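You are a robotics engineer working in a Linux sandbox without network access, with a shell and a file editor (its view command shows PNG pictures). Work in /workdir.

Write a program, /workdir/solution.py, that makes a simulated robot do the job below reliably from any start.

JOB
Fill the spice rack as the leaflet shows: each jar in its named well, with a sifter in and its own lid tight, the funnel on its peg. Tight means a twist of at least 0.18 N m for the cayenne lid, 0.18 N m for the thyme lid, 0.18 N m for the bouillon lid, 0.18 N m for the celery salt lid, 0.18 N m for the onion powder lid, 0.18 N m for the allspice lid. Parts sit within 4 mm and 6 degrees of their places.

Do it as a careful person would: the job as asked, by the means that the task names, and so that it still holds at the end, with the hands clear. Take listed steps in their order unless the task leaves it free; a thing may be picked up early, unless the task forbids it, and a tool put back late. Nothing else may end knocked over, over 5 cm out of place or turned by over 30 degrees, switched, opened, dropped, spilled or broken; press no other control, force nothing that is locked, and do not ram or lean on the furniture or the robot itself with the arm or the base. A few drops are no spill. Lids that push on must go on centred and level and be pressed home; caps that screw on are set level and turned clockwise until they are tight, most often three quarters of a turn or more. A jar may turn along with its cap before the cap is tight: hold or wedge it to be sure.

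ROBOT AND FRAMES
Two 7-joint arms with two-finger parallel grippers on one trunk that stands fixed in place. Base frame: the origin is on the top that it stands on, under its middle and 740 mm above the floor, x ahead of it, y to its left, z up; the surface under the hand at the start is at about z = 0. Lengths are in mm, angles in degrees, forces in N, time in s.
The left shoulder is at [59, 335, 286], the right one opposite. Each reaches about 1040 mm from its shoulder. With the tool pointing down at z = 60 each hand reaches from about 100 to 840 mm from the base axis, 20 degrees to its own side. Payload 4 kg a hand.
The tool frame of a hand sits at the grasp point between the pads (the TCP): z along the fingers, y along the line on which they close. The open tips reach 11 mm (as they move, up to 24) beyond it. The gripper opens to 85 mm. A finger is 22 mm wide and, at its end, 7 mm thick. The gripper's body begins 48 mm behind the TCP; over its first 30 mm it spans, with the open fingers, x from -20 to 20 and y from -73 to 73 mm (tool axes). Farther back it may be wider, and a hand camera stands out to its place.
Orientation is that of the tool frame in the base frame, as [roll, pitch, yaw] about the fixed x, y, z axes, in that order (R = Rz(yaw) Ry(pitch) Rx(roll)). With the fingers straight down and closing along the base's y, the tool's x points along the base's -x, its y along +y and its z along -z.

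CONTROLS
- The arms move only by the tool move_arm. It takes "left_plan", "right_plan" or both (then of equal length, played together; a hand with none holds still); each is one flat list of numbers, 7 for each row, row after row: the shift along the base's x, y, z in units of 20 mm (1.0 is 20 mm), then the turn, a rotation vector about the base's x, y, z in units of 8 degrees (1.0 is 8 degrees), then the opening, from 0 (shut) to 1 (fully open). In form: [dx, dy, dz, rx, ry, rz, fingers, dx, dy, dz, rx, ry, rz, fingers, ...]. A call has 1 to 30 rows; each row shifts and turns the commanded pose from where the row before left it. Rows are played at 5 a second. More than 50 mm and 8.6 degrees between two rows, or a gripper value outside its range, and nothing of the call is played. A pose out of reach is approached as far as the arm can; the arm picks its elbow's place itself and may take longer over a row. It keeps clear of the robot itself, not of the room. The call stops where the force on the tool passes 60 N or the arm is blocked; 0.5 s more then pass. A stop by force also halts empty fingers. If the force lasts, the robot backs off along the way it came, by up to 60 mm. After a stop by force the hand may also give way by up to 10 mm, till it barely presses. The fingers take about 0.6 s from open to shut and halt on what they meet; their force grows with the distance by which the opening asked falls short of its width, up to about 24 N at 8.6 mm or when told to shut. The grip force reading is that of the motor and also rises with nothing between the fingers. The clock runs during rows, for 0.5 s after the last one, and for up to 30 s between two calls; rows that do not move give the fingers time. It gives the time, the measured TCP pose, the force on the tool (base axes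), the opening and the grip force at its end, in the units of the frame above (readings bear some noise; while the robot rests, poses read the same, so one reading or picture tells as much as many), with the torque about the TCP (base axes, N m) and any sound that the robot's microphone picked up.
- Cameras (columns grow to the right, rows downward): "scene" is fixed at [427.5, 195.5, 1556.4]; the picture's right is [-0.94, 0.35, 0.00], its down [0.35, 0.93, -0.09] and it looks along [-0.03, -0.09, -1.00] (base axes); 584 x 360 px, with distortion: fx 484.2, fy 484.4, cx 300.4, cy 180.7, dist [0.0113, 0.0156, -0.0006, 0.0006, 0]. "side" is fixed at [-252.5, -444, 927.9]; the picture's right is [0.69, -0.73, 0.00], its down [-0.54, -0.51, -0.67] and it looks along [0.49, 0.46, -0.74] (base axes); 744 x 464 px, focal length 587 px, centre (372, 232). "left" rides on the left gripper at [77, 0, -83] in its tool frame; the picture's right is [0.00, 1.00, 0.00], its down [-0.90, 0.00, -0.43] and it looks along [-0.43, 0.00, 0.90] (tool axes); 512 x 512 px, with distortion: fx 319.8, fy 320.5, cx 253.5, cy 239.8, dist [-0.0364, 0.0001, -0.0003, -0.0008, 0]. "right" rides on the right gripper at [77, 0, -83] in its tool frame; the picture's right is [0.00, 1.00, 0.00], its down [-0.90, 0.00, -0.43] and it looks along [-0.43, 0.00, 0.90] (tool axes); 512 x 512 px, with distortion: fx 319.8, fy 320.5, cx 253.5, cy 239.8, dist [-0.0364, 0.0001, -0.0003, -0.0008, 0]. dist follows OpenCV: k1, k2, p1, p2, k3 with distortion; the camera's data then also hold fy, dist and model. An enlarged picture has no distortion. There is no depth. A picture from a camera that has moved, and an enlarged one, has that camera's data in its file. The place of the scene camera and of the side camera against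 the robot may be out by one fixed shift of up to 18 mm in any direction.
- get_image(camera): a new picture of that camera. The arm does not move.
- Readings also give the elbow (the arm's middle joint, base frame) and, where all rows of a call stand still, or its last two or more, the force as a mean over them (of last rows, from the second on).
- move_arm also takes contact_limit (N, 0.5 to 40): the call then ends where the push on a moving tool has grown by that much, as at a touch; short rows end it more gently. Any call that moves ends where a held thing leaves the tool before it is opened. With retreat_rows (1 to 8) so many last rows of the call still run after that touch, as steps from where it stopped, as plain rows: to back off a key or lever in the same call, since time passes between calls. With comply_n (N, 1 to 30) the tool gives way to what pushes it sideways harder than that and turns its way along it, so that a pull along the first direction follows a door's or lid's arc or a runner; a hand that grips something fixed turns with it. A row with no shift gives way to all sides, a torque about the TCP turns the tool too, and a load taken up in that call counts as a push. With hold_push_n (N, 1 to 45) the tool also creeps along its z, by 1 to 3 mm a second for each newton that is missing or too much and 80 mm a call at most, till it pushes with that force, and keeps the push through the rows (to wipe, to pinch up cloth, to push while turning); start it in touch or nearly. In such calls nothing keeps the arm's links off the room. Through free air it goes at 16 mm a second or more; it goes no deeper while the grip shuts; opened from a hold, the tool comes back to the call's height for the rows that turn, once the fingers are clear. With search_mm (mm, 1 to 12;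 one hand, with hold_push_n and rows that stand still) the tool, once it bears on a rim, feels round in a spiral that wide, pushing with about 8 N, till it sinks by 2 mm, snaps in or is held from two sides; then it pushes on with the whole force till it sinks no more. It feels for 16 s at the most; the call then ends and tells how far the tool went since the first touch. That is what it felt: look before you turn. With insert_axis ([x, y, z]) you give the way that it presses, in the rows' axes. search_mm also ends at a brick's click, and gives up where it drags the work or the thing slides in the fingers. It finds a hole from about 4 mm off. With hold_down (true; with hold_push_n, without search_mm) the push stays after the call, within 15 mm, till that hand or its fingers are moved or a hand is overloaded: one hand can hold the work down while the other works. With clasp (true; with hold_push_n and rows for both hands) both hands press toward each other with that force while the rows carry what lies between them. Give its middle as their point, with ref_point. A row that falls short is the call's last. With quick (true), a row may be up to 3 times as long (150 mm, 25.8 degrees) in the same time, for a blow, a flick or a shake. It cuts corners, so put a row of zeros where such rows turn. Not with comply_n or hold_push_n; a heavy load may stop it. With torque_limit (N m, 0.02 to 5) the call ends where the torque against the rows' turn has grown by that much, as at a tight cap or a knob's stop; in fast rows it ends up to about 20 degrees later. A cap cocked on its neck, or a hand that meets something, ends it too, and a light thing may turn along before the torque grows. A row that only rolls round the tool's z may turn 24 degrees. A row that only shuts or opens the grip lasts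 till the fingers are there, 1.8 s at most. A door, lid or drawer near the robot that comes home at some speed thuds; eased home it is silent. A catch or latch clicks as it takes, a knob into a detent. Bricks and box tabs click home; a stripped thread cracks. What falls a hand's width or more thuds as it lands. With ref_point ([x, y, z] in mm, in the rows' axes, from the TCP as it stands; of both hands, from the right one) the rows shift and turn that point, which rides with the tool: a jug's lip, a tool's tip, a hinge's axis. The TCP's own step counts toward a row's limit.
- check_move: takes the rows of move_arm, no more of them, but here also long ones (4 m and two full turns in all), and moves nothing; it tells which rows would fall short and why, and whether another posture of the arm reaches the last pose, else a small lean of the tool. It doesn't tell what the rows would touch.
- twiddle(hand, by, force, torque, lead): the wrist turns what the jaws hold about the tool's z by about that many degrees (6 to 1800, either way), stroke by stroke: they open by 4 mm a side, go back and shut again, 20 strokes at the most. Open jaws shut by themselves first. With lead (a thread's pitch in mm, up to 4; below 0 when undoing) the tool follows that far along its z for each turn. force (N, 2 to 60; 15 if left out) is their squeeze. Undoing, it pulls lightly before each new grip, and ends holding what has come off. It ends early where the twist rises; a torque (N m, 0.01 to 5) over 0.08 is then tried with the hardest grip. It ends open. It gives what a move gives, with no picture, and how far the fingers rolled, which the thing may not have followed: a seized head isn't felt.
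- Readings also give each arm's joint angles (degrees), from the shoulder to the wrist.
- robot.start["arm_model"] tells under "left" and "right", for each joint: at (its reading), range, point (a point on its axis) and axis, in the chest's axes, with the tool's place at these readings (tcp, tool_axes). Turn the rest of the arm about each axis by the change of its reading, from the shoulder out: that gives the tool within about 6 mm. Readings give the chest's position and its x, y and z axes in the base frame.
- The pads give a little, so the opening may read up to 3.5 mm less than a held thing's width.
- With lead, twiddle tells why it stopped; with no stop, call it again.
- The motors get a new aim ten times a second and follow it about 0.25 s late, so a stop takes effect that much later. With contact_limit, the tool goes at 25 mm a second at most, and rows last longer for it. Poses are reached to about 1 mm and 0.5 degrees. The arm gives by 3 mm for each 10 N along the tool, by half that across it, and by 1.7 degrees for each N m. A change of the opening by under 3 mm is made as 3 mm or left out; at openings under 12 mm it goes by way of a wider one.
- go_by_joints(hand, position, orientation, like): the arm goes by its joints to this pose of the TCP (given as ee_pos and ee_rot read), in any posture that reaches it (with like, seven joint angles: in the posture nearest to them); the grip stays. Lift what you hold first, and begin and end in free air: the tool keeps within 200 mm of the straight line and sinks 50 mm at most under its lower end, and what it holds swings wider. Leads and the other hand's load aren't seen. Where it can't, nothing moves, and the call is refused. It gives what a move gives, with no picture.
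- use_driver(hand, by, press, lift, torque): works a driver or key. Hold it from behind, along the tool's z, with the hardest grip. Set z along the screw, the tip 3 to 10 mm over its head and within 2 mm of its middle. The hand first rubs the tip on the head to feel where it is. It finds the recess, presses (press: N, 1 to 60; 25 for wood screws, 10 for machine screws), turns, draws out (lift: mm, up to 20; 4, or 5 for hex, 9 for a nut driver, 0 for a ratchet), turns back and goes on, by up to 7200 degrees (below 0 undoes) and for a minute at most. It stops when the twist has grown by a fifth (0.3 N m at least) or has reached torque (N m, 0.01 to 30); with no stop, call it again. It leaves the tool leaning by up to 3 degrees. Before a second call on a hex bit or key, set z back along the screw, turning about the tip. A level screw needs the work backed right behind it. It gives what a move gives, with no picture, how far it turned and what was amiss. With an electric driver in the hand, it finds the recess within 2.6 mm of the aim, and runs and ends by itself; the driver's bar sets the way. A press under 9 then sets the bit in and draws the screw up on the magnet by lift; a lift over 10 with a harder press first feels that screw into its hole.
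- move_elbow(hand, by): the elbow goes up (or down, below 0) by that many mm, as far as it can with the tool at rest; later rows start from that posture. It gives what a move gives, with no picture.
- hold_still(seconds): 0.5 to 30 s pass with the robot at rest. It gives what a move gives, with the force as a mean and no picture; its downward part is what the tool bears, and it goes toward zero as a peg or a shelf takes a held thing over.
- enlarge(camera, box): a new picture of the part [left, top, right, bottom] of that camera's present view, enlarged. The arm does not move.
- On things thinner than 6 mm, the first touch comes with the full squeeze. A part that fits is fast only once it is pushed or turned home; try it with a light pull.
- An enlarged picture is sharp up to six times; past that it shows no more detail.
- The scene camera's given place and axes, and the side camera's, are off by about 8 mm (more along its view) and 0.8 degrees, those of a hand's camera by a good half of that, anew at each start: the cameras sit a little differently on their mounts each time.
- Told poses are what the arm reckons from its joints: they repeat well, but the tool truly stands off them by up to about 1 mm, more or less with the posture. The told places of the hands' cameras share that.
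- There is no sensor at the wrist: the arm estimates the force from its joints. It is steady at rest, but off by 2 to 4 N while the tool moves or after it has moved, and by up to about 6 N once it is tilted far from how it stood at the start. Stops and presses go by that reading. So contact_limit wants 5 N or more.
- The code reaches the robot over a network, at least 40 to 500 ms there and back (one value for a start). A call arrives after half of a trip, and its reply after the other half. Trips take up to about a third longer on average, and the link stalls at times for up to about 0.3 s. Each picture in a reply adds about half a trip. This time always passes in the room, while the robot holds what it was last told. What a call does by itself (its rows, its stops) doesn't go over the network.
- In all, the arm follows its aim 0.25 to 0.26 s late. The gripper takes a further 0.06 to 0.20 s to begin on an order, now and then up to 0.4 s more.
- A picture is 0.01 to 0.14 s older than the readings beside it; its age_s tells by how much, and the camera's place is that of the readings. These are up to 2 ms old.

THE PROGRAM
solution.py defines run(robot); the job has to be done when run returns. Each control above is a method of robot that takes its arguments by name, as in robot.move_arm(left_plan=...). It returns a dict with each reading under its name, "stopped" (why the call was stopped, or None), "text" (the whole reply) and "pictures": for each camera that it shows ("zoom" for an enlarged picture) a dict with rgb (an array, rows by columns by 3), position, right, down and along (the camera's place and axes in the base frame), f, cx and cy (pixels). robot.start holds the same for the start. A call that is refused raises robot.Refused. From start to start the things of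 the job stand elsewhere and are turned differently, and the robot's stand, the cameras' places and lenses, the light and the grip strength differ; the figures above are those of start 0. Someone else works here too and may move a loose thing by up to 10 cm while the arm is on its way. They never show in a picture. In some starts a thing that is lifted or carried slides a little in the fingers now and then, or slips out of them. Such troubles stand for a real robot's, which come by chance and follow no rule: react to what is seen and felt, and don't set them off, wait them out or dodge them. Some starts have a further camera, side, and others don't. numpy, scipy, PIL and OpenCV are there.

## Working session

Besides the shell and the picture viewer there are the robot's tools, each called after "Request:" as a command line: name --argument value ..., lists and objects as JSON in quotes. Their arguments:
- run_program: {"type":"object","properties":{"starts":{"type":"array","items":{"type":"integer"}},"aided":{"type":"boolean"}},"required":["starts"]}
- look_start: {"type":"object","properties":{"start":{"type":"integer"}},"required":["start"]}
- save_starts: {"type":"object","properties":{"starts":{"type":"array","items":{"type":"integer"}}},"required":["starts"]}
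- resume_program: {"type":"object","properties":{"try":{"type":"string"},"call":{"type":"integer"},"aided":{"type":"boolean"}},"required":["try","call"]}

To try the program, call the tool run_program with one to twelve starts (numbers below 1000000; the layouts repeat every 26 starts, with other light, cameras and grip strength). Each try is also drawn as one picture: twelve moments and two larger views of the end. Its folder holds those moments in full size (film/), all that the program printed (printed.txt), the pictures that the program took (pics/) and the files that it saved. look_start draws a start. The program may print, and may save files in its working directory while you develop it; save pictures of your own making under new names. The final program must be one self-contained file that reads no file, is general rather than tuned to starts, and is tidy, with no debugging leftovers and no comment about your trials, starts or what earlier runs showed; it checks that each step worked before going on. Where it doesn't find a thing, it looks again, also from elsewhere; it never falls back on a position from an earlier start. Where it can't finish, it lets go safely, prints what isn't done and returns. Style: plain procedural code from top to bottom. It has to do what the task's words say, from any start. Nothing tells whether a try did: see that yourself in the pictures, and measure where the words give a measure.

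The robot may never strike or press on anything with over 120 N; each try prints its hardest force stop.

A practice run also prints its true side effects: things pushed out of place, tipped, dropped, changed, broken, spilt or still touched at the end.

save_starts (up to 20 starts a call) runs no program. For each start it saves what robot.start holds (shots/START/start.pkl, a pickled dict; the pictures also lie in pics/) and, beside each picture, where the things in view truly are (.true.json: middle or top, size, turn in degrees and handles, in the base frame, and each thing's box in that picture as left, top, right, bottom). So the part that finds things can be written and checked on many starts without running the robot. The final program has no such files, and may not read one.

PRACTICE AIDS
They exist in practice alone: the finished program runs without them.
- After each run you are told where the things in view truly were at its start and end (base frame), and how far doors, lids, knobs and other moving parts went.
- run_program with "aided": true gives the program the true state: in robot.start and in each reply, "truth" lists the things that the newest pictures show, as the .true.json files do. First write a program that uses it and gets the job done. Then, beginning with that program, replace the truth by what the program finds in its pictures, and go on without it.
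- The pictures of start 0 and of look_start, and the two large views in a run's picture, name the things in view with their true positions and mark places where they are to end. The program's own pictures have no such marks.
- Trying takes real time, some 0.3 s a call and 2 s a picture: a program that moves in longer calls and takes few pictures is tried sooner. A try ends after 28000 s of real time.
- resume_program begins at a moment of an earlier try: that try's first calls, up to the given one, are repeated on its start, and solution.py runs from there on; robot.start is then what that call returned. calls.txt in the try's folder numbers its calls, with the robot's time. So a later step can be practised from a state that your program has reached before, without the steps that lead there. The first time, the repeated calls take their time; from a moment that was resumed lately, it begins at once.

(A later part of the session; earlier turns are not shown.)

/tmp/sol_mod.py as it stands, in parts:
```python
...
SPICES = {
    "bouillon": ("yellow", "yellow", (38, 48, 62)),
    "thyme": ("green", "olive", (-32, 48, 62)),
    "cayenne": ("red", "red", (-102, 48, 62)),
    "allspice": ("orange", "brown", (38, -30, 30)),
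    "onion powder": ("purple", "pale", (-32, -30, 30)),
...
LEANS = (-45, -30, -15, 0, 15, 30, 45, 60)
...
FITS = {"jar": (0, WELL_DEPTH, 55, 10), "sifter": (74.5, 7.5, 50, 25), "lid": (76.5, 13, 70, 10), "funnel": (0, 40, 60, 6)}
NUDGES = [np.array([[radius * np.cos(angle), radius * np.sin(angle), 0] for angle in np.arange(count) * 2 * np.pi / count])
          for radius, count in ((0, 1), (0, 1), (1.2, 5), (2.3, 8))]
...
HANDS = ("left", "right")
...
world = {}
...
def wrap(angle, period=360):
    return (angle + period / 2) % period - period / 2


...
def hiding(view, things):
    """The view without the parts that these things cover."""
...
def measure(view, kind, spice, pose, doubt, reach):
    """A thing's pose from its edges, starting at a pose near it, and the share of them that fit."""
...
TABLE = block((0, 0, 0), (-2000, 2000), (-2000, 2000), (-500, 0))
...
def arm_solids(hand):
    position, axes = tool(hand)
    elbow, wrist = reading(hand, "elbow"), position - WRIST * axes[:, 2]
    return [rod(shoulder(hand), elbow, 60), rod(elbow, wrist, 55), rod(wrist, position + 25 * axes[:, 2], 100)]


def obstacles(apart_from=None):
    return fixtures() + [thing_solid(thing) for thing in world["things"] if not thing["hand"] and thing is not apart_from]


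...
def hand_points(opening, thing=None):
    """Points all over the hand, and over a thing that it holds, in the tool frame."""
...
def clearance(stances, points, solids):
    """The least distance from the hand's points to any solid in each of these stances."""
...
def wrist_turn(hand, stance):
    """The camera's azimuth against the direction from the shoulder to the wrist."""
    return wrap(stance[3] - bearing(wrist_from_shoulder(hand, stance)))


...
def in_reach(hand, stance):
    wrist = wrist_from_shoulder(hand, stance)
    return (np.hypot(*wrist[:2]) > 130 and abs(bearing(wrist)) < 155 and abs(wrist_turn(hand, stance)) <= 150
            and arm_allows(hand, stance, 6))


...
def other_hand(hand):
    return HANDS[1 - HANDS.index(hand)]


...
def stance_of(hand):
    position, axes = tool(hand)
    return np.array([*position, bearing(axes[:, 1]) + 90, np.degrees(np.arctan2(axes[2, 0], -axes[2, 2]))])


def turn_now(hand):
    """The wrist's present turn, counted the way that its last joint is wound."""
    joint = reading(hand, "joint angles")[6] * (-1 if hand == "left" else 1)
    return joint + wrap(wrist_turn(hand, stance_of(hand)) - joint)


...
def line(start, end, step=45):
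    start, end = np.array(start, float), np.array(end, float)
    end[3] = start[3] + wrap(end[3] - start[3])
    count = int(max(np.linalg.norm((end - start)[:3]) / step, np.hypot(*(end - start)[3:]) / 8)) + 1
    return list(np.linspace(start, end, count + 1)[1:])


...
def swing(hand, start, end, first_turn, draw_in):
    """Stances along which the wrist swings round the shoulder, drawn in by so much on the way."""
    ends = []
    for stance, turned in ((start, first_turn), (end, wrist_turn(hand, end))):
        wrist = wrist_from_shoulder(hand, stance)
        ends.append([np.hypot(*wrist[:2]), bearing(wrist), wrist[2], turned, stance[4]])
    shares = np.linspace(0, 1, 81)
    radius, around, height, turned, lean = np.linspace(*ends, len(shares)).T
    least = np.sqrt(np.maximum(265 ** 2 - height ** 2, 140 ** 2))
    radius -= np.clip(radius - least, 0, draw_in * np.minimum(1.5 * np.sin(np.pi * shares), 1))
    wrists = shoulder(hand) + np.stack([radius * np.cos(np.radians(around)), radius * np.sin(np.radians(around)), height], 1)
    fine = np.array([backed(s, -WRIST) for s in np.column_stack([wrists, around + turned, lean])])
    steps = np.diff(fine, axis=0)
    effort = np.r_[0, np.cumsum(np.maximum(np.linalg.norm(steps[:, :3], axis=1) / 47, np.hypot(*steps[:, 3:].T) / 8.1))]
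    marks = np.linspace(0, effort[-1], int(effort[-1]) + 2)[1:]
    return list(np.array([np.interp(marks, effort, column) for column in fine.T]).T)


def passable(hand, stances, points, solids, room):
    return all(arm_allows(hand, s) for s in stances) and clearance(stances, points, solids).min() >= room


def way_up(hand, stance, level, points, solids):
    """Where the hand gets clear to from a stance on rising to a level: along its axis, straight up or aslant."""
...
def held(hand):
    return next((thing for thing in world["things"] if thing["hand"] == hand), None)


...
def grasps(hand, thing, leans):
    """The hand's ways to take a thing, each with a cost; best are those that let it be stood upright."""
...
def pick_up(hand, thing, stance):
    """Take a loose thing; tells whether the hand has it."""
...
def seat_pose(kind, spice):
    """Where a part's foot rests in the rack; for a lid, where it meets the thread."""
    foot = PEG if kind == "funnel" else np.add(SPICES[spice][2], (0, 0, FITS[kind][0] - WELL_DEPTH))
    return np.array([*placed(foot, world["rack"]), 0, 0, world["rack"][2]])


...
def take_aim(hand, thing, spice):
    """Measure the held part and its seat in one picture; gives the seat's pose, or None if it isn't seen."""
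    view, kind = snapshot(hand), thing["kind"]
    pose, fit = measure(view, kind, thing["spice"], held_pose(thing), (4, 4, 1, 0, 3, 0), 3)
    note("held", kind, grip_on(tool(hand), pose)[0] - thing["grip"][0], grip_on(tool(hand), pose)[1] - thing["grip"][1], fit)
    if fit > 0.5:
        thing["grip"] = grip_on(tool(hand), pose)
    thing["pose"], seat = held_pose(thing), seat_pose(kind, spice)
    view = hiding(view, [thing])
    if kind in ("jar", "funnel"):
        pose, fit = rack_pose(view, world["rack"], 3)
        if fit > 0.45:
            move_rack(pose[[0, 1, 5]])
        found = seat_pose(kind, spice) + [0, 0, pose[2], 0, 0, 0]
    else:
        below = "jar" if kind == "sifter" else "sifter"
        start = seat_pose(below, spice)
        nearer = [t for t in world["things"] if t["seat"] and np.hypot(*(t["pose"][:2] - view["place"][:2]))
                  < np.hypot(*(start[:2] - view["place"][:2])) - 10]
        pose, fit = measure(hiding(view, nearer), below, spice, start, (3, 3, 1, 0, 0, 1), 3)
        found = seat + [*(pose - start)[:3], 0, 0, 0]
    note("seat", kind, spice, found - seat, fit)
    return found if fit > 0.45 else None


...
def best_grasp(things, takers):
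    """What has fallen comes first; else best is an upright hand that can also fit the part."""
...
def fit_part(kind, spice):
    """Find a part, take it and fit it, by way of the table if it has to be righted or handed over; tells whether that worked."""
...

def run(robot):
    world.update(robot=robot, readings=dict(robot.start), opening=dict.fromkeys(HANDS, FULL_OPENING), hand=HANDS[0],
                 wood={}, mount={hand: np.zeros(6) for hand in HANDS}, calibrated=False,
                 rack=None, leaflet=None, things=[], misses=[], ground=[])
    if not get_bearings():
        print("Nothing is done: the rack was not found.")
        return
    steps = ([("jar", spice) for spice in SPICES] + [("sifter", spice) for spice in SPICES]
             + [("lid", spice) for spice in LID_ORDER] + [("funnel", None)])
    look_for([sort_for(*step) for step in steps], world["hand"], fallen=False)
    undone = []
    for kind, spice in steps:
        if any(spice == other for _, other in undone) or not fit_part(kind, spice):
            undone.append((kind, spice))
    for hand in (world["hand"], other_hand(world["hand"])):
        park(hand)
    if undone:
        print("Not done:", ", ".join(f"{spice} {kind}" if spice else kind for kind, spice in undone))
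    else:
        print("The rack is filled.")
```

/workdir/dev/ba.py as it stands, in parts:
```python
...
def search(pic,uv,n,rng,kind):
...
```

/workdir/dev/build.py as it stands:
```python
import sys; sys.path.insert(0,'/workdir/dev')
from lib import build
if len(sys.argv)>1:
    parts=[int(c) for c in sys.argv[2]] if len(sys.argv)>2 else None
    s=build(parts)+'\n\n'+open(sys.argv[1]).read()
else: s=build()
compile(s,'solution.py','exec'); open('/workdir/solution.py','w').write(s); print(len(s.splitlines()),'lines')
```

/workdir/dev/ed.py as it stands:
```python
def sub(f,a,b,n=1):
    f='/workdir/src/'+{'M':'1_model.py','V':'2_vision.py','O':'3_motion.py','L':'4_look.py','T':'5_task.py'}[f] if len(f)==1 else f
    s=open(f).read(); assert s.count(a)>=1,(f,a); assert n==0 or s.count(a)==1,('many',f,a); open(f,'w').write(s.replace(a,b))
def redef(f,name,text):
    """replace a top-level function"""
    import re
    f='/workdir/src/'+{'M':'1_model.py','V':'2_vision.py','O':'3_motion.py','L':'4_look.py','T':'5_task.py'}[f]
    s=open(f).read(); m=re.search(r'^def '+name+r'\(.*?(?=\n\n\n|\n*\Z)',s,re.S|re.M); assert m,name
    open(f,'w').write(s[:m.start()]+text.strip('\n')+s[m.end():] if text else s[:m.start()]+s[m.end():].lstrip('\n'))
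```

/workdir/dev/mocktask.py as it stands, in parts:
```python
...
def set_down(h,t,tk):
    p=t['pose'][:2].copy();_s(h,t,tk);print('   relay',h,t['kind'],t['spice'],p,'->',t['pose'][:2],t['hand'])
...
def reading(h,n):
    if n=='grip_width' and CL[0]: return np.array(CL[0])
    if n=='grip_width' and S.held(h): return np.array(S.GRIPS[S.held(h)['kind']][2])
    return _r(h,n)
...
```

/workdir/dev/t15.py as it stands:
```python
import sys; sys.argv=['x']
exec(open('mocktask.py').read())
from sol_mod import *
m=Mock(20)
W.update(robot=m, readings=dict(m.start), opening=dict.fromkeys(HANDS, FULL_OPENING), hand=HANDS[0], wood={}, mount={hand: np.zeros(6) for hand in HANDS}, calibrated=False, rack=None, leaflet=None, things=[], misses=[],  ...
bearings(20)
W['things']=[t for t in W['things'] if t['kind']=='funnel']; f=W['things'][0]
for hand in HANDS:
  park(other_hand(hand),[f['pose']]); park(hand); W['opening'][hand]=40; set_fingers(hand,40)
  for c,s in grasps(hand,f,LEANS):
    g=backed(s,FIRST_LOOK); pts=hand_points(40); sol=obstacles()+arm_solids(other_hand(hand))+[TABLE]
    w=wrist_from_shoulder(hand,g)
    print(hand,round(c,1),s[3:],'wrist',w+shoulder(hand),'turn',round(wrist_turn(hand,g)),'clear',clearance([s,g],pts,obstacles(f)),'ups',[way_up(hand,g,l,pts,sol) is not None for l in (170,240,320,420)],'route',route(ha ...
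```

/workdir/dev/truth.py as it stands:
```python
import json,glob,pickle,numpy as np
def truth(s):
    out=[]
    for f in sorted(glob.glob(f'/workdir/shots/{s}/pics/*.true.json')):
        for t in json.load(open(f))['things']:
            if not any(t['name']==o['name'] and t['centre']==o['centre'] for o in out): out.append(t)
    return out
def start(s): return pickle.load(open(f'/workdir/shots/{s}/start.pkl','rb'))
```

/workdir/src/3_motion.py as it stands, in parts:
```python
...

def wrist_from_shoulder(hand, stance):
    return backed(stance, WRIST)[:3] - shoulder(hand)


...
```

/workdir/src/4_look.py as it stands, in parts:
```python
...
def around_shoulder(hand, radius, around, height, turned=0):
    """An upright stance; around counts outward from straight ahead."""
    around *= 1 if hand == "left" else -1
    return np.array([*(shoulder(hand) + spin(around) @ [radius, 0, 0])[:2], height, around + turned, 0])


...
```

```bash
cd /workdir/dev; python3 - <<'E'
from ed import *
sub('O','''    radius, around, height, turned, lean = np.linspace(*ends, len(shares)).T
''','''    radius, around, height, turned, lean = np.linspace(*ends, len(shares)).T
    around = np.interp(shares, (draw_in / 1500, 1 - draw_in / 1500), around[[0, -1]])
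''')
sub('T','''def run(robot):''','''def clear_the_way():
    """Move to open ground whatever the jars would shut in once they stand in the rack."""
    loose = list(world["things"])
    world["things"] += [{"kind": "jar", "pose": seat_pose("jar", spice), "hand": None} for spice in SPICES]
    shut_in = [thing for thing in loose if not any(grasps(hand, thing, [lean]) for lean in LEANS for hand in HANDS)]
    world["things"] = loose
    for thing in shut_in:
        for _ in range(4):
            choice = best_grasp([thing], {}) if any(thing is other for other in world["things"]) else None
            if choice and pick_up(*choice):
                set_down(choice[0], thing, HANDS)
                break


def run(robot):''')
sub('T','''    undone = []
    for kind, spice in steps:
        if any(spice == other for _, other in undone) or not fit_part(kind, spice):
            undone.append((kind, spice))
''','''    clear_the_way()
    undone = []
    for kind, spice in steps:
        ready = kind not in BELOW or any(thing["seat"] == (BELOW[kind], spice) for thing in world["things"])
        if not (ready and fit_part(kind, spice)):
            undone.append((kind, spice))
''')
sub('T','''        below = "jar" if kind == "sifter" else "sifter"
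        start = seat_pose(below, spice)''','''        start = seat_pose(BELOW[kind], spice)''')
sub('T','measure(hiding(view, nearer), below, spice','measure(hiding(view, nearer), BELOW[kind], spice')
sub('M','''NUDGES = ''','''BELOW = {"sifter": "jar", "lid": "sifter"}
NUDGES = ''')
E
timeout 250 python3 t15.py | awk '{print $1,$3,$4,$NF}' | tr '\n' ';'; timeout 300 python3 mocktask.py 1 20
```

```text
left [195. -30.] False;left [180. -30.] False;left [15. 30.] True;left [180. -45.] False;left [ 0. True;left [165. -45.] False;left [ 0. False;left [345. 45.] False;left [345. 60.] False;right [195. -30.] True;right [210. -30.] True;right [180. -30.] False;right [30. 30.] False;right [15. 30.] True;right [180. -45.] True;right [ 0. True;right [165. -45.] False;right [195. -15.] True;right [210. -15.] True;right [225. -15.] True;right [45. 15.] True;right [30. 15.] True;right [15. 15.] True;right [ 0. False;right [60. 15.] True;right [240. -15.] True;right [180. -15.] True;right [ 0. True;right [150. -45.] True;== layout 1
   relay right sifter None [498. 198.] -> [ 345. -176.] None
   leaned jar cayenne left [194. 294.  69. 324. -30.] [185. 301.   0.   0.   0.  54.]
   relay left jar cayenne [185. 301.] -> [345. 424.] None
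   leaned jar celery salt left [217. 409.  71.  63. -15.] [214. 404.   0.   0.   0.  63.]
   relay left jar celery salt [214. 404.] -> [315. 454.] None
   leaned sifter celery salt left [108. 469.  29.  75. -30.] [105. 458.   0.   0.   0.   0.]
   relay left sifter None [105. 458.] -> [315. 484.] None
The rack is filled.
   t 403.1 calls 231 cpu 16
== layout 20
   leaned sifter celery salt left [ 155. -270.   31.    0.  -15.] [ 149. -270.    0.    0.    0.    0.]
   relay left sifter None [ 149. -270.] -> [ 130. -180.] None
   leaned lid celery salt right [ -41. -236.   30.  135.  -30.] [ -33. -244.    0.    0.    0.    0.]
   NO TRAVEL right [ -80. -197.  125.  135.  -30.] from [331.  81. 176. -50.  -0.] None
   leaned lid celery salt right [ -42. -238.   30.  150.  -30.] [ -33. -244.    0.    0.    0.    0.]
   relay right lid celery salt [ -33. -244.] -> [ 100. -180.] None
   leaned funnel None left [-135.  -31.   57.  195.  -30.] [-123.  -27.    0.    0.    0.    0.]
   NO TRAVEL left [-188.  -45.  152.  195.  -30.] from [435.  84. 208. -50.  -0.] None
   leaned funnel None left [-135.  -27.   57.  180.  -30.] [-123.  -27.    0.    0.    0.    0.]
   relay left funnel None [-123.  -27.] -> [-170. -101.] None
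   NO TRAVEL left [286. 558. 380.  45.   0.] from [-228.  -67.  142.  150.  -30.] None
   NO TRAVEL left [230. 502. 380.  45.   0.] from [-228.  -67.  142.  150.  -30.] None
   NO TRAVEL left [180. 452. 380.  45.   0.] from [-228.  -67.  142.  150.  -30.] None
   NO TRAVEL left [169. 633. 380.  70.   0.] from [-228.  -67.  142.  150.  -30.] None
   NO TRAVEL left [142. 558. 380.  70.   0.] from [-228.  -67.  142.  150.  -30.] None
   NO TRAVEL left [118. 492. 380.  70.   0.] from [-228.  -67.  142.  150.  -30.] None
   NO TRAVEL left [ 32. 651. 380.  95.   0.] from [-228.  -67.  142.  150.  -30.] None
   NO TRAVEL left [ 39. 571. 380.  95.   0.] from [-228.  -67.  142.  150.  -30.] None
   NO TRAVEL left [ 45. 501. 380.  95.   0.] from [-228.  -67.  142.  150.  -30.] None
   NO TRAVEL left [361. 441. 380.  20.   0.] from [-228.  -67.  142.  150.  -30.] None
   NO TRAVEL left [286. 414. 380.  20.   0.] from [-228.  -67.  142.  150.  -30.] None
   NO TRAVEL left [220. 390. 380.  20.   0.] from [-228.  -67.  142.  150.  -30.] None
   NO TRAVEL left [227. 302. 380. -10.   0.] from [-228.  -67.  142.  150.  -30.] None
   NO TRAVEL left [296. 290. 380. -10.   0.] from [-228.  -67.  142.  150.  -30.] None
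   NO TRAVEL left [375. 276. 380. -10.   0.] from [-228.  -67.  142.  150.  -30.] None
   NO TRAVEL left [199. 234. 380. -35.   0.] from [-228.  -67.  142.  150.  -30.] None
   NO TRAVEL left [257. 194. 380. -35.   0.] from [-228.  -67.  142.  150.  -30.] None
   NO TRAVEL left [322. 148. 380. -35.   0.] from [-228.  -67.  142.  150.  -30.] None
   NO TRAVEL right [-170. -101.  170.  495.    0.] from [  39. -571.  380.  265.   -0.] None
   NO TRAVEL left [286. 558. 380.  45.   0.] from [-228.  -67.  142.  150.  -30.] None
   NO TRAVEL left [230. 502. 380.  45.   0.] from [-228.  -67.  142.  150.  -30.] None
   NO TRAVEL left [180. 452. 380.  45.   0.] from [-228.  -67.  142.  150.  -30.] None
   NO TRAVEL left [169. 633. 380.  70.   0.] from [-228.  -67.  142.  150.  -30.] None
   NO TRAVEL left [142. 558. 380.  70.   0.] from [-228.  -67.  142.  150.  -30.] None
   NO TRAVEL left [118. 492. 380.  70.   0.] from [-228.  -67.  142.  150.  -30.] None
   NO TRAVEL left [ 32. 651. 380.  95.   0.] from [-228.  -67.  142.  150.  -30.] None
   NO TRAVEL left [ 39. 571. 380.  95.   0.] from [-228.  -67.  142.  150.  -30.] None
   NO TRAVEL left [ 45. 501. 380.  95.   0.] from [-228.  -67.  142.  150.  -30.] None
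   NO TRAVEL left [361. 441. 380.  20.   0.] from [-228.  -67.  142.  150.  -30.] None
   NO TRAVEL left [286. 414. 380.  20.   0.] from [-228.  -67.  142.  150.  -30.] None
   NO TRAVEL left [220. 390. 380.  20.   0.] from [-228.  -67.  142.  150.  -30.] None
   NO TRAVEL left [227. 302. 380. -10.   0.] from [-228.  -67.  142.  150.  -30.] None
   NO TRAVEL left [296. 290. 380. -10.   0.] from [-228.  -67.  142.  150.  -30.] None
   NO TRAVEL left [375. 276. 380. -10.   0.] from [-228.  -67.  142.  150.  -30.] None
   NO TRAVEL left [199. 234. 380. -35.   0.] from [-228.  -67.  142.  150.  -30.] None
   NO TRAVEL left [257. 194. 380. -35.   0.] from [-228.  -67.  142.  150.  -30.] None
   NO TRAVEL left [322. 148. 380. -35.   0.] from [-228.  -67.  142.  150.  -30.] None
   NO TRAVEL right [-170. -101.  170.  480.    0.] from [  39. -571.  380.  265.   -0.] None
   NO TRAVEL left [286. 558. 380.  45.   0.] from [-228.  -67.  142.  150.  -30.] None
   NO TRAVEL left [230. 502. 380.  45.   0.] from [-228.  -67.  142.  150.  -30.] None
   NO TRAVEL left [180. 452. 380.  45.   0.] from [-228.  -67.  142.  150.  -30.] None
   NO TRAVEL left [169. 633. 380.  70.   0.] from [-228.  -67.  142.  150.  -30.] None
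   NO TRAVEL left [142. 558. 380.  70.   0.] from [-228.  -67.  142.  150.  -30.] None
   NO TRAVEL left [118. 492. 380.  70.   0.] from [-228.  -67.  142.  150.  -30.] None
   NO TRAVEL left [ 32. 651. 380.  95.   0.] from [-228.  -67.  142.  150.  -30.] None
   NO TRAVEL left [ 39. 571. 380.  95.   0.] from [-228.  -67.  142.  150.  -30.] None
   NO TRAVEL left [ 45. 501. 380.  95.   0.] from [-228.  -67.  142.  150.  -30.] None
   NO TRAVEL left [361. 441. 380.  20.   0.] from [-228.  -67.  142.  150.  -30.] None
   NO TRAVEL left [286. 414. 380.  20.   0.] from [-228.  -67.  142.  150.  -30.] None
   NO TRAVEL left [220. 390. 380.  20.   0.] from [-228.  -67.  142.  150.  -30.] None
   NO TRAVEL left [227. 302. 380. -10.   0.] from [-228.  -67.  142.  150.  -30.] None
   NO TRAVEL left [296. 290. 380. -10.   0.] from [-228.  -67.  142.  150.  -30.] None
   NO TRAVEL left [375. 276. 380. -10.   0.] from [-228.  -67.  142.  150.  -30.] None
   NO TRAVEL left [199. 234. 380. -35.   0.] from [-228.  -67.  142.  150.  -30.] None
   NO TRAVEL left [257. 194. 380. -35.   0.] from [-228.  -67.  142.  150.  -30.] None
   NO TRAVEL left [322. 148. 380. -35.   0.] from [-228.  -67.  142.  150.  -30.] None
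   NO TRAVEL right [-170. -101.  170.  150.    0.] from [  39. -571.  380.  265.   -0.] None
   NO TRAVEL left [286. 558. 380.  45.   0.] from [-228.  -67.  142.  150.  -30.] None
   NO TRAVEL left [230. 502. 380.  45.   0.] from [-228.  -67.  142.  150.  -30.] None
   NO TRAVEL left [180. 452. 380.  45.   0.] from [-228.  -67.  142.  150.  -30.] None
   NO TRAVEL left [169. 633. 380.  70.   0.] from [-228.  -67.  142.  150.  -30.] None
   NO TRAVEL left [142. 558. 380.  70.   0.] from [-228.  -67.  142.  150.  -30.] None
   NO TRAVEL left [118. 492. 380.  70.   0.] from [-228.  -67.  142.  150.  -30.] None
   NO TRAVEL left [ 32. 651. 380.  95.   0.] from [-228.  -67.  142.  150.  -30.] None
   NO TRAVEL left [ 39. 571. 380.  95.   0.] from [-228.  -67.  142.  150.  -30.] None
   NO TRAVEL left [ 45. 501. 380.  95.   0.] from [-228.  -67.  142.  150.  -30.] None
   NO TRAVEL left [361. 441. 380.  20.   0.] from [-228.  -67.  142.  150.  -30.] None
   NO TRAVEL left [286. 414. 380.  20.   0.] from [-228.  -67.  142.  150.  -30.] None
   NO TRAVEL left [220. 390. 380.  20.   0.] from [-228.  -67.  142.  150.  -30.] None
   NO TRAVEL left [227. 302. 380. -10.   0.] from [-228.  -67.  142.  150.  -30.] None
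   NO TRAVEL left [296. 290. 380. -10.   0.] from [-228.  -67.  142.  150.  -30.] None
   NO TRAVEL left [375. 276. 380. -10.   0.] from [-228.  -67.  142.  150.  -30.] None
   NO TRAVEL left [199. 234. 380. -35.   0.] from [-228.  -67.  142.  150.  -30.] None
   NO TRAVEL left [257. 194. 380. -35.   0.] from [-228.  -67.  142.  150.  -30.] None
   NO TRAVEL left [322. 148. 380. -35.   0.] from [-228.  -67.  142.  150.  -30.] None
   NO TRAVEL right [-170. -101.  170.  465.    0.] from [  39. -571.  380.  265.   -0.] None
   NO TRAVEL left [286. 558. 380.  45.   0.] from [-228.  -67.  142.  150.  -30.] None
   NO TRAVEL left [230. 502. 380.  45.   0.] from [-228.  -67.  142.  150.  -30.] None
   NO TRAVEL left [180. 452. 380.  45.   0.] from [-228.  -67.  142.  150.  -30.] None
   NO TRAVEL left [169. 633. 380.  70.   0.] from [-228.  -67.  142.  150.  -30.] None
   NO TRAVEL left [142. 558. 380.  70.   0.] from [-228.  -67.  142.  150.  -30.] None
   NO TRAVEL left [118. 492. 380.  70.   0.] from [-228.  -67.  142.  150.  -30.] None
   NO TRAVEL left [ 32. 651. 380.  95.   0.] from [-228.  -67.  142.  150.  -30.] None
   NO TRAVEL left [ 39. 571. 380.  95.   0.] from [-228.  -67.  142.  150.  -30.] None
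   NO TRAVEL left [ 45. 501. 380.  95.   0.] from [-228.  -67.  142.  150.  -30.] None
   NO TRAVEL left [361. 441. 380.  20.   0.] from [-228.  -67.  142.  150.  -30.] None
   NO TRAVEL left [286. 414. 380.  20.   0.] from [-228.  -67.  142.  150.  -30.] None
   NO TRAVEL left [220. 390. 380.  20.   0.] from [-228.  -67.  142.  150.  -30.] None
   NO TRAVEL left [227. 302. 380. -10.   0.] from [-228.  -67.  142.  150.  -30.] None
   NO TRAVEL left [296. 290. 380. -10.   0.] from [-228.  -67.  142.  150.  -30.] None
   NO TRAVEL left [375. 276. 380. -10.   0.] from [-228.  -67.  142.  150.  -30.] None
   NO TRAVEL left [199. 234. 380. -35.   0.] from [-228.  -67.  142.  150.  -30.] None
   NO TRAVEL left [257. 194. 380. -35.   0.] from [-228.  -67.  142.  150.  -30.] None
   NO TRAVEL left [322. 148. 380. -35.   0.] from [-228.  -67.  142.  150.  -30.] None
   NO TRAVEL right [-170. -101.  170.  165.    0.] from [  39. -571.  380.  265.   -0.] None
   NO TRAVEL left [286. 558. 380.  45.   0.] from [-228.  -67.  142.  150.  -30.] None
   NO TRAVEL left [230. 502. 380.  45.   0.] from [-228.  -67.  142.  150.  -30.] None
   NO TRAVEL left [180. 452. 380.  45.   0.] from [-228.  -67.  142.  150.  -30.] None
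   NO TRAVEL left [169. 633. 380.  70.   0.] from [-228.  -67.  142.  150.  -30.] None
   NO TRAVEL left [142. 558. 380.  70.   0.] from [-228.  -67.  142.  150.  -30.] None
   NO TRAVEL left [118. 492. 380.  70.   0.] from [-228.  -67.  142.  150.  -30.] None
   NO TRAVEL left [ 32. 651. 380.  95.   0.] from [-228.  -67.  142.  150.  -30.] None
   NO TRAVEL left [ 39. 571. 380.  95.   0.] from [-228.  -67.  142.  150.  -30.] None
   NO TRAVEL left [ 45. 501. 380.  95.   0.] from [-228.  -67.  142.  150.  -30.] None
   NO TRAVEL left [361. 441. 380.  20.   0.] from [-228.  -67.  142.  150.  -30.] None
   NO TRAVEL left [286. 414. 380.  20.   0.] from [-228.  -67.  142.  150.  -30.] None
   NO TRAVEL left [220. 390. 380.  20.   0.] from [-228.  -67.  142.  150.  -30.] None
   NO TRAVEL left [227. 302. 380. -10.   0.] from [-228.  -67.  142.  150.  -30.] None
   NO TRAVEL left [296. 290. 380. -10.   0.] from [-228.  -67.  142.  150.  -30.] None
   NO TRAVEL left [375. 276. 380. -10.   0.] from [-228.  -67.  142.  150.  -30.] None
   NO TRAVEL left [199. 234. 380. -35.   0.] from [-228.  -67.  142.  150.  -30.] None
   NO TRAVEL left [257. 194. 380. -35.   0.] from [-228.  -67.  142.  150.  -30.] None
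   NO TRAVEL left [322. 148. 380. -35.   0.] from [-228.  -67.  142.  150.  -30.] None
   NO TRAVEL right [-170. -101.  170.  450.    0.] from [  39. -571.  380.  265.   -0.] None
   NO TRAVEL left [286. 558. 380.  45.   0.] from [-228.  -67.  142.  150.  -30.] None
   NO TRAVEL left [230. 502. 380.  45.   0.] from [-228.  -67.  142.  150.  -30.] None
   NO TRAVEL left [180. 452. 380.  45.   0.] from [-228.  -67.  142.  150.  -30.] None
   NO TRAVEL left [169. 633. 380.  70.   0.] from [-228.  -67.  142.  150.  -30.] None
   NO TRAVEL left [142. 558. 380.  70.   0.] from [-228.  -67.  142.  150.  -30.] None
   NO TRAVEL left [118. 492. 380.  70.   0.] from [-228.  -67.  142.  150.  -30.] None
   NO TRAVEL left [ 32. 651. 380.  95.   0.] from [-228.  -67.  142.  150.  -30.] None
   NO TRAVEL left [ 39. 571. 380.  95.   0.] from [-228.  -67.  142.  150.  -30.] None
   NO TRAVEL left [ 45. 501. 380.  95.   0.] from [-228.  -67.  142.  150.  -30.] None
   NO TRAVEL left [361. 441. 380.  20.   0.] from [-228.  -67.  142.  150.  -30.] None
   NO TRAVEL left [286. 414. 380.  20.   0.] from [-228.  -67.  142.  150.  -30.] None
   NO TRAVEL left [220. 390. 380.  20.   0.] from [-228.  -67.  142.  150.  -30.] None
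   NO TRAVEL left [227. 302. 380. -10.   0.] from [-228.  -67.  142.  150.  -30.] None
   NO TRAVEL left [296. 290. 380. -10.   0.] from [-228.  -67.  142.  150.  -30.] None
   NO TRAVEL left [375. 276. 380. -10.   0.] from [-228.  -67.  142.  150.  -30.] None
   NO TRAVEL left [199. 234. 380. -35.   0.] from [-228.  -67.  142.  150.  -30.] None
   NO TRAVEL left [257. 194. 380. -35.   0.] from [-228.  -67.  142.  150.  -30.] None
   NO TRAVEL left [322. 148. 380. -35.   0.] from [-228.  -67.  142.  150.  -30.] None
   NO TRAVEL right [-170. -101.  170.  180.    0.] from [  39. -571.  380.  265.   -0.] None
   NO TRAVEL left [286. 558. 380.  45.   0.] from [-228.  -67.  142.  150.  -30.] None
   NO TRAVEL left [230. 502. 380.  45.   0.] from [-228.  -67.  142.  150.  -30.] None
   NO TRAVEL left [180. 452. 380.  45.   0.] from [-228.  -67.  142.  150.  -30.] None
   NO TRAVEL left [169. 633. 380.  70.   0.] from [-228.  -67.  142.  150.  -30.] None
   NO TRAVEL left [142. 558. 380.  70.   0.] from [-228.  -67.  142.  150.  -30.] None
   NO TRAVEL left [118. 492. 380.  70.   0.] from [-228.  -67.  142.  150.  -30.] None
   NO TRAVEL left [ 32. 651. 380.  95.   0.] from [-228.  -67.  142.  150.  -30.] None
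   NO TRAVEL left [ 39. 571. 380.  95.   0.] from [-228.  -67.  142.  150.  -30.] None
   NO TRAVEL left [ 45. 501. 380.  95.   0.] from [-228.  -67.  142.  150.  -30.] None
   NO TRAVEL left [361. 441. 380.  20.   0.] from [-228.  -67.  142.  150.  -30.] None
   NO TRAVEL left [286. 414. 380.  20.   0.] from [-228.  -67.  142.  150.  -30.] None
   NO TRAVEL left [220. 390. 380.  20.   0.] from [-228.  -67.  142.  150.  -30.] None
   NO TRAVEL left [227. 302. 380. -10.   0.] from [-228.  -67.  142.  150.  -30.] None
   NO TRAVEL left [296. 290. 380. -10.   0.] from [-228.  -67.  142.  150.  -30.] None
   NO TRAVEL left [375. 276. 380. -10.   0.] from [-228.  -67.  142.  150.  -30.] None
   NO TRAVEL left [199. 234. 380. -35.   0.] from [-228.  -67.  142.  150.  -30.] None
   NO TRAVEL left [257. 194. 380. -35.   0.] from [-228.  -67.  142.  150.  -30.] None
   NO TRAVEL left [322. 148. 380. -35.   0.] from [-228.  -67.  142.  150.  -30.] None
   NO TRAVEL right [-170. -101.  170.  435.    0.] from [  39. -571.  380.  265.   -0.] None
   NO TRAVEL left [286. 558. 380.  45.   0.] from [-228.  -67.  142.  150.  -30.] None
   NO TRAVEL left [230. 502. 380.  45.   0.] from [-228.  -67.  142.  150.  -30.] None
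   NO TRAVEL left [180. 452. 380.  45.   0.] from [-228.  -67.  142.  150.  -30.] None
   NO TRAVEL left [169. 633. 380.  70.   0.] from [-228.  -67.  142.  150.  -30.] None
   NO TRAVEL left [142. 558. 380.  70.   0.] from [-228.  -67.  142.  150.  -30.] None
   NO TRAVEL left [118. 492. 380.  70.   0.] from [-228.  -67.  142.  150.  -30.] None
   NO TRAVEL left [ 32. 651. 380.  95.   0.] from [-228.  -67.  142.  150.  -30.] None
   NO TRAVEL left [ 39. 571. 380.  95.   0.] from [-228.  -67.  142.  150.  -30.] None
   NO TRAVEL left [ 45. 501. 380.  95.   0.] from [-228.  -67.  142.  150.  -30.] None
   NO TRAVEL left [361. 441. 380.  20.   0.] from [-228.  -67.  142.  150.  -30.] None
   NO TRAVEL left [286. 414. 380.  20.   0.] from [-228.  -67.  142.  150.  -30.] None
   NO TRAVEL left [220. 390. 380.  20.   0.] from [-228.  -67.  142.  150.  -30.] None
   NO TRAVEL left [227. 302. 380. -10.   0.] from [-228.  -67.  142.  150.  -30.] None
   NO TRAVEL left [296. 290. 380. -10.   0.] from [-228.  -67.  142.  150.  -30.] None
   NO TRAVEL left [375. 276. 380. -10.   0.] from [-228.  -67.  142.  150.  -30.] None
   NO TRAVEL left [199. 234. 380. -35.   0.] from [-228.  -67.  142.  150.  -30.] None
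   NO TRAVEL left [257. 194. 380. -35.   0.] from [-228.  -67.  142.  150.  -30.] None
   NO TRAVEL left [322. 148. 380. -35.   0.] from [-228.  -67.  142.  150.  -30.] None
   NO TRAVEL right [-170. -101.  170.  195.    0.] from [  39. -571.  380.  265.   -0.] None
   NO TRAVEL left [286. 558. 380.  45.   0.] from [-228.  -67.  142.  150.  -30.] None
   NO TRAVEL left [230. 502. 380.  45.   0.] from [-228.  -67.  142.  150.  -30.] None
   NO TRAVEL left [180. 452. 380.  45.   0.] from [-228.  -67.  142.  150.  -30.] None
   NO TRAVEL left [169. 633. 380.  70.   0.] from [-228.  -67.  142.  150.  -30.] None
   NO TRAVEL left [142. 558. 380.  70.   0.] from [-228.  -67.  142.  150.  -30.] None
   NO TRAVEL left [118. 492. 380.  70.   0.] from [-228.  -67.  142.  150.  -30.] None
   NO TRAVEL left [ 32. 651. 380.  95.   0.] from [-228.  -67.  142.  150.  -30.] None
   NO TRAVEL left [ 39. 571. 380.  95.   0.] from [-228.  -67.  142.  150.  -30.] None
   NO TRAVEL left [ 45. 501. 380.  95.   0.] from [-228.  -67.  142.  150.  -30.] None
   NO TRAVEL left [361. 441. 380.  20.   0.] from [-228.  -67.  142.  150.  -30.] None
   NO TRAVEL left [286. 414. 380.  20.   0.] from [-228.  -67.  142.  150.  -30.] None
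   NO TRAVEL left [220. 390. 380.  20.   0.] from [-228.  -67.  142.  150.  -30.] None
   NO TRAVEL left [227. 302. 380. -10.   0.] from [-228.  -67.  142.  150.  -30.] None
   NO TRAVEL left [296. 290. 380. -10.   0.] from [-228.  -67.  142.  150.  -30.] None
   NO TRAVEL left [375. 276. 380. -10.   0.] from [-228.  -67.  142.  150.  -30.] None
   NO TRAVEL left [199. 234. 380. -35.   0.] from [-228.  -67.  142.  150.  -30.] None
   NO TRAVEL left [257. 194. 380. -35.   0.] from [-228.  -67.  142.  150.  -30.] None
   NO TRAVEL left [322. 148. 380. -35.   0.] from [-228.  -67.  142.  150.  -30.] None
   NO TRAVEL right [-170. -101.  170.  420.    0.] from [  39. -571.  380.  265.   -0.] None
   NO TRAVEL left [286. 558. 380.  45.   0.] from [-228.  -67.  142.  150.  -30.] None
   NO TRAVEL left [230. 502. 380.  45.   0.] from [-228.  -67.  142.  150.  -30.] None
   NO TRAVEL left [180. 452. 380.  45.   0.] from [-228.  -67.  142.  150.  -30.] None
   NO TRAVEL left [169. 633. 380.  70.   0.] from [-228.  -67.  142.  150.  -30.] None
   NO TRAVEL left [142. 558. 380.  70.   0.] from [-228.  -67.  142.  150.  -30.] None
   NO TRAVEL left [118. 492. 380.  70.   0.] from [-228.  -67.  142.  150.  -30.] None
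   NO TRAVEL left [ 32. 651. 380.  95.   0.] from [-228.  -67.  142.  150.  -30.] None
   NO TRAVEL left [ 39. 571. 380.  95.   0.] from [-228.  -67.  142.  150.  -30.] None
   NO TRAVEL left [ 45. 501. 380.  95.   0.] from [-228.  -67.  142.  150.  -30.] None
   NO TRAVEL left [361. 441. 380.  20.   0.] from [-228.  -67.  142.  150.  -30.] None
   NO TRAVEL left [286. 414. 380.  20.   0.] from [-228.  -67.  142.  150.  -30.] None
   NO TRAVEL left [220. 390. 380.  20.   0.] from [-228.  -67.  142.  150.  -30.] None
   NO TRAVEL left [227. 302. 380. -10.   0.] from [-228.  -67.  142.  150.  -30.] None
   NO TRAVEL left [296. 290. 380. -10.   0.] from [-228.  -67.  142.  150.  -30.] None
   NO TRAVEL left [375. 276. 380. -10.   0.] from [-228.  -67.  142.  150.  -30.] None
   NO TRAVEL left [199. 234. 380. -35.   0.] from [-228.  -67.  142.  150.  -30.] None
   NO TRAVEL left [257. 194. 380. -35.   0.] from [-228.  -67.  142.  150.  -30.] None
   NO TRAVEL left [322. 148. 380. -35.   0.] from [-228.  -67.  142.  150.  -30.] None
   NO TRAVEL right [-170. -101.  170.  210.    0.] from [  39. -571.  380.  265.   -0.] None
   NO TRAVEL left [286. 558. 380.  45.   0.] from [-228.  -67.  142.  150.  -30.] None
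   NO TRAVEL left [230. 502. 380.  45.   0.] from [-228.  -67.  142.  150.  -30.] None
   NO TRAVEL left [180. 452. 380.  45.   0.] from [-228.  -67.  142.  150.  -30.] None
   NO TRAVEL left [169. 633. 380.  70.   0.] from [-228.  -67.  142.  150.  -30.] None
   NO TRAVEL left [142. 558. 380.  70.   0.] from [-228.  -67.  142.  150.  -30.] None
   NO TRAVEL left [118. 492. 380.  70.   0.] from [-228.  -67.  142.  150.  -30.] None
   NO TRAVEL left [ 32. 651. 380.  95.   0.] from [-228.  -67.  142.  150.  -30.] None
   NO TRAVEL left [ 39. 571. 380.  95.   0.] from [-228.  -67.  142.  150.  -30.] None
   NO TRAVEL left [ 45. 501. 380.  95.   0.] from [-228.  -67.  142.  150.  -30.] None
   NO TRAVEL left [361. 441. 380.  20.   0.] from [-228.  -67.  142.  150.  -30.] None
   NO TRAVEL left [286. 414. 380.  20.   0.] from [-228.  -67.  142.  150.  -30.] None
   NO TRAVEL left [220. 390. 380.  20.   0.] from [-228.  -67.  142.  150.  -30.] None
   NO TRAVEL left [227. 302. 380. -10.   0.] from [-228.  -67.  142.  150.  -30.] None
   NO TRAVEL left [296. 290. 380. -10.   0.] from [-228.  -67.  142.  150.  -30.] None
   NO TRAVEL left [375. 276. 380. -10.   0.] from [-228.  -67.  142.  150.  -30.] None
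   NO TRAVEL left [199. 234. 380. -35.   0.] from [-228.  -67.  142.  150.  -30.] None
   NO TRAVEL left [257. 194. 380. -35.   0.] from [-228.  -67.  142.  150.  -30.] None
   NO TRAVEL left [322. 148. 380. -35.   0.] from [-228.  -67.  142.  150.  -30.] None
   NO TRAVEL right [-170. -101.  170.  405.    0.] from [  39. -571.  380.  265.   -0.] None
   NO TRAVEL left [286. 558. 380.  45.   0.] from [-228.  -67.  142.  150.  -30.] None
   NO TRAVEL left [230. 502. 380.  45.   0.] from [-228.  -67.  142.  150.  -30.] None
   NO TRAVEL left [180. 452. 380.  45.   0.] from [-228.  -67.  142.  150.  -30.] None
   NO TRAVEL left [169. 633. 380.  70.   0.] from [-228.  -67.  142.  150.  -30.] None
   NO TRAVEL left [142. 558. 380.  70.   0.] from [-228.  -67.  142.  150.  -30.] None
   NO TRAVEL left [118. 492. 380.  70.   0.] from [-228.  -67.  142.  150.  -30.] None
   NO TRAVEL left [ 32. 651. 380.  95.   0.] from [-228.  -67.  142.  150.  -30.] None
   NO TRAVEL left [ 39. 571. 380.  95.   0.] from [-228.  -67.  142.  150.  -30.] None
   NO TRAVEL left [ 45. 501. 380.  95.   0.] from [-228.  -67.  142.  150.  -30.] None
   NO TRAVEL left [361. 441. 380.  20.   0.] from [-228.  -67.  142.  150.  -30.] None
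   NO TRAVEL left [286. 414. 380.  20.   0.] from [-228.  -67.  142.  150.  -30.] None
   NO TRAVEL left [220. 390. 380.  20.   0.] from [-228.  -67.  142.  150.  -30.] None
   NO TRAVEL left [227. 302. 380. -10.   0.] from [-228.  -67.  142.  150.  -30.] None
   NO TRAVEL left [296. 290. 380. -10.   0.] from [-228.  -67.  142.  150.  -30.] None
   NO TRAVEL left [375. 276. 380. -10.   0.] from [-228.  -67.  142.  150.  -30.] None
   NO TRAVEL left [199. 234. 380. -35.   0.] from [-228.  -67.  142.  150.  -30.] None
   NO TRAVEL left [257. 194. 380. -35.   0.] from [-228.  -67.  142.  150.  -30.] None
   NO TRAVEL left [322. 148. 380. -35.   0.] from [-228.  -67.  142.  150.  -30.] None
Not done: funnel
   t 419.2 calls 218 cpu 53
```

```bash
cd /workdir/dev; python3 - <<'E'
from ed import *
redef('O','route','''
def hop(hand, start, goal, first_turn, points, solids):
    """Stances that lead up from the start, across and down to the goal, as low as may be; or None."""
    for level in (0, 110, 170, 240, 320, 420):
        up, down = (way_up(hand, stance, level, points, solids) for stance in (start, goal))
        if up is None or down is None:
            continue
        room = np.clip(clearance([up, down], points, solids).min() - 2, 15, 30)
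        for draw_in in (0, 120, 300):
            across = swing(hand, up, down, first_turn + wrap(wrist_turn(hand, up) - first_turn), draw_in)
            if passable(hand, across, points, solids, room):
                return line(start, up) * (up is not start) + across + line(down, goal) * (down is not goal)
    return None


def route(hand, goal):
    """Stances that lead to the goal well clear of everything known, if need be round the mast; or None."""
    start = stance_of(hand)
    points = hand_points(max(world["opening"][hand], reading(hand, "grip_width")), held(hand))
    solids = obstacles() + arm_solids(other_hand(hand)) + [TABLE]
    if clearance([goal], points, solids)[0] < 0:
        return None
    stances = hop(hand, start, goal, turn_now(hand), points, solids)
    for radius, around in ((260, -150), (420, -150), (260, -60)):
        via = around_shoulder(hand, radius, around, 260)
        if not stances and in_reach(hand, via) and clearance([via], points, solids)[0] > 30:
            first = hop(hand, start, via, turn_now(hand), points, solids)
            second = first and hop(hand, via, goal, 0, points, solids)
            stances = second and first + second
    return stances
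''')
import re
s=open('/workdir/src/4_look.py').read()
m=re.search(r'def around_shoulder.*?\n\n\n',s,re.S); open('/workdir/src/4_look.py','w').write(s.replace(m.group(0),''))
sub('O','def wrist_from_shoulder',m.group(0)+'def wrist_from_shoulder')
E
timeout 250 python3 t15.py | awk '{print $1,$3,$4,$NF}' | tr '\n' ';'; timeout 300 python3 mocktask.py 20 | uniq -w16 | head -30
```

```text
left [195. -30.] True;left [180. -30.] True;left [15. 30.] True;left [180. -45.] True;left [ 0. True;left [165. -45.] True;left [ 0. True;left [345. 45.] True;left [345. 60.] True;right [195. -30.] True;right [210. -30.] True;right [180. -30.] True;right [30. 30.] True;right [15. 30.] True;right [180. -45.] True;right [ 0. True;right [165. -45.] True;right [195. -15.] True;right [210. -15.] True;right [225. -15.] True;right [45. 15.] True;right [30. 15.] True;right [15. 15.] True;right [ 0. True;right [60. 15.] True;right [240. -15.] True;right [180. -15.] True;right [ 0. True;right [150. -45.] True;== layout 20
4.4 take jar bouillon left [718. 124.  72. 306.   0.] [718. 124.   0.   0.   0.  36.]
28.7 take jar thyme left [510. 293.  72.  36.   0.] [510. 293.   0.   0.   0.  36.]
43.2 take jar cayenne left [516. 436.  72.   0.   0.] [516. 436.   0.   0.   0.   0.]
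57.1 take jar allspice left [317. 219.  72. 288.   0.] [317. 219.   0.   0.   0.  18.]
69.6 take jar onion powder right [270. 295.  72.  99.   0.] [270. 295.   0.   0.   0.   9.]
92.9 take jar celery salt left [649. 182.  72. 324.   0.] [649. 182.   0.   0.   0.  54.]
118.2 take sifter bouillon left [402. 316.  32.   0.   0.] [402. 316.   0.   0.   0.   0.]
131.3 take sifter thyme left [671. 371.  32.   0.   0.] [671. 371.   0.   0.   0.   0.]
146.2 take sifter cayenne left [163.  97.  32. 300.   0.] [163.  97.   0.   0.   0.   0.]
159.1 take sifter allspice right [139. 171.  32.  45.   0.] [139. 171.   0.   0.   0.   0.]
182.6 take sifter onion powder left [108.  23.  32. 210.   0.] [108.  23.   0.   0.   0.   0.]
210.5 take sifter celery salt left [ 155. -270.   31.    0.  -15.] [ 149. -270.    0.    0.    0.    0.]
   leaned sifter celery salt left [ 155. -270.   31.    0.  -15.] [ 149. -270.    0.    0.    0.    0.]
   relay left sifter None [ 149. -270.] -> [ 130. -180.] None
225.8 take sifter celery salt left [ 130. -180.   32.  315.    0.] [ 130. -180.    0.    0.    0.  -30.]
238.9 take lid allspice right [-170. -101.   33.  105.    0.] [-170. -101.    0.    0.    0.    0.]
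267.8 take lid onion powder right [ 21. 109.  33.  90.   0.] [ 21. 109.   0.   0.   0.   0.]
286.7 take lid celery salt right [ -41. -236.   30.  135.  -30.] [ -33. -244.    0.    0.    0.    0.]
   leaned lid celery salt right [ -41. -236.   30.  135.  -30.] [ -33. -244.    0.    0.    0.    0.]
   relay right lid celery salt [ -33. -244.] -> [ 100. -180.] None
311.3 take lid celery salt left [ 100. -180.   33.  345.    0.] [ 100. -180.    0.    0.    0.   60.]
337.3 take lid bouillon left [141. -84.  33. 285.   0.] [141. -84.   0.   0.   0.   0.]
354.8 take lid thyme left [ 231. -162.   33.  285.    0.] [ 231. -162.    0.    0.    0.    0.]
374.1 take lid cayenne left [ -13. -134.   33.  255.    0.] [ -13. -134.    0.    0.    0.    0.]
393.0 take funnel None left [-135.  -31.   57.  195.  -30.] [-123.  -27.    0.    0.    0.    0.]
   leaned funnel None left [-135.  -31.   57.  195.  -30.] [-123.  -27.    0.    0.    0.    0.]
   relay left funnel None [-123.  -27.] -> [-170. -101.] None
413.3 take funnel None right [-170. -101.   60.  495.    0.] [-170. -101.    0.    0.    0.  150.]
The rack is filled.
```

```bash
cd /workdir; cp -r src src_bak4; python3 dev/build.py dev/rec.py; python3 -m pyflakes solution.py 2>/dev/null | head; free -m
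```

```text
1783 lines
               total        used        free      shared  buff/cache   available
Mem:            3984         386        3203          13         625        3597
Swap:              0           0           0
```

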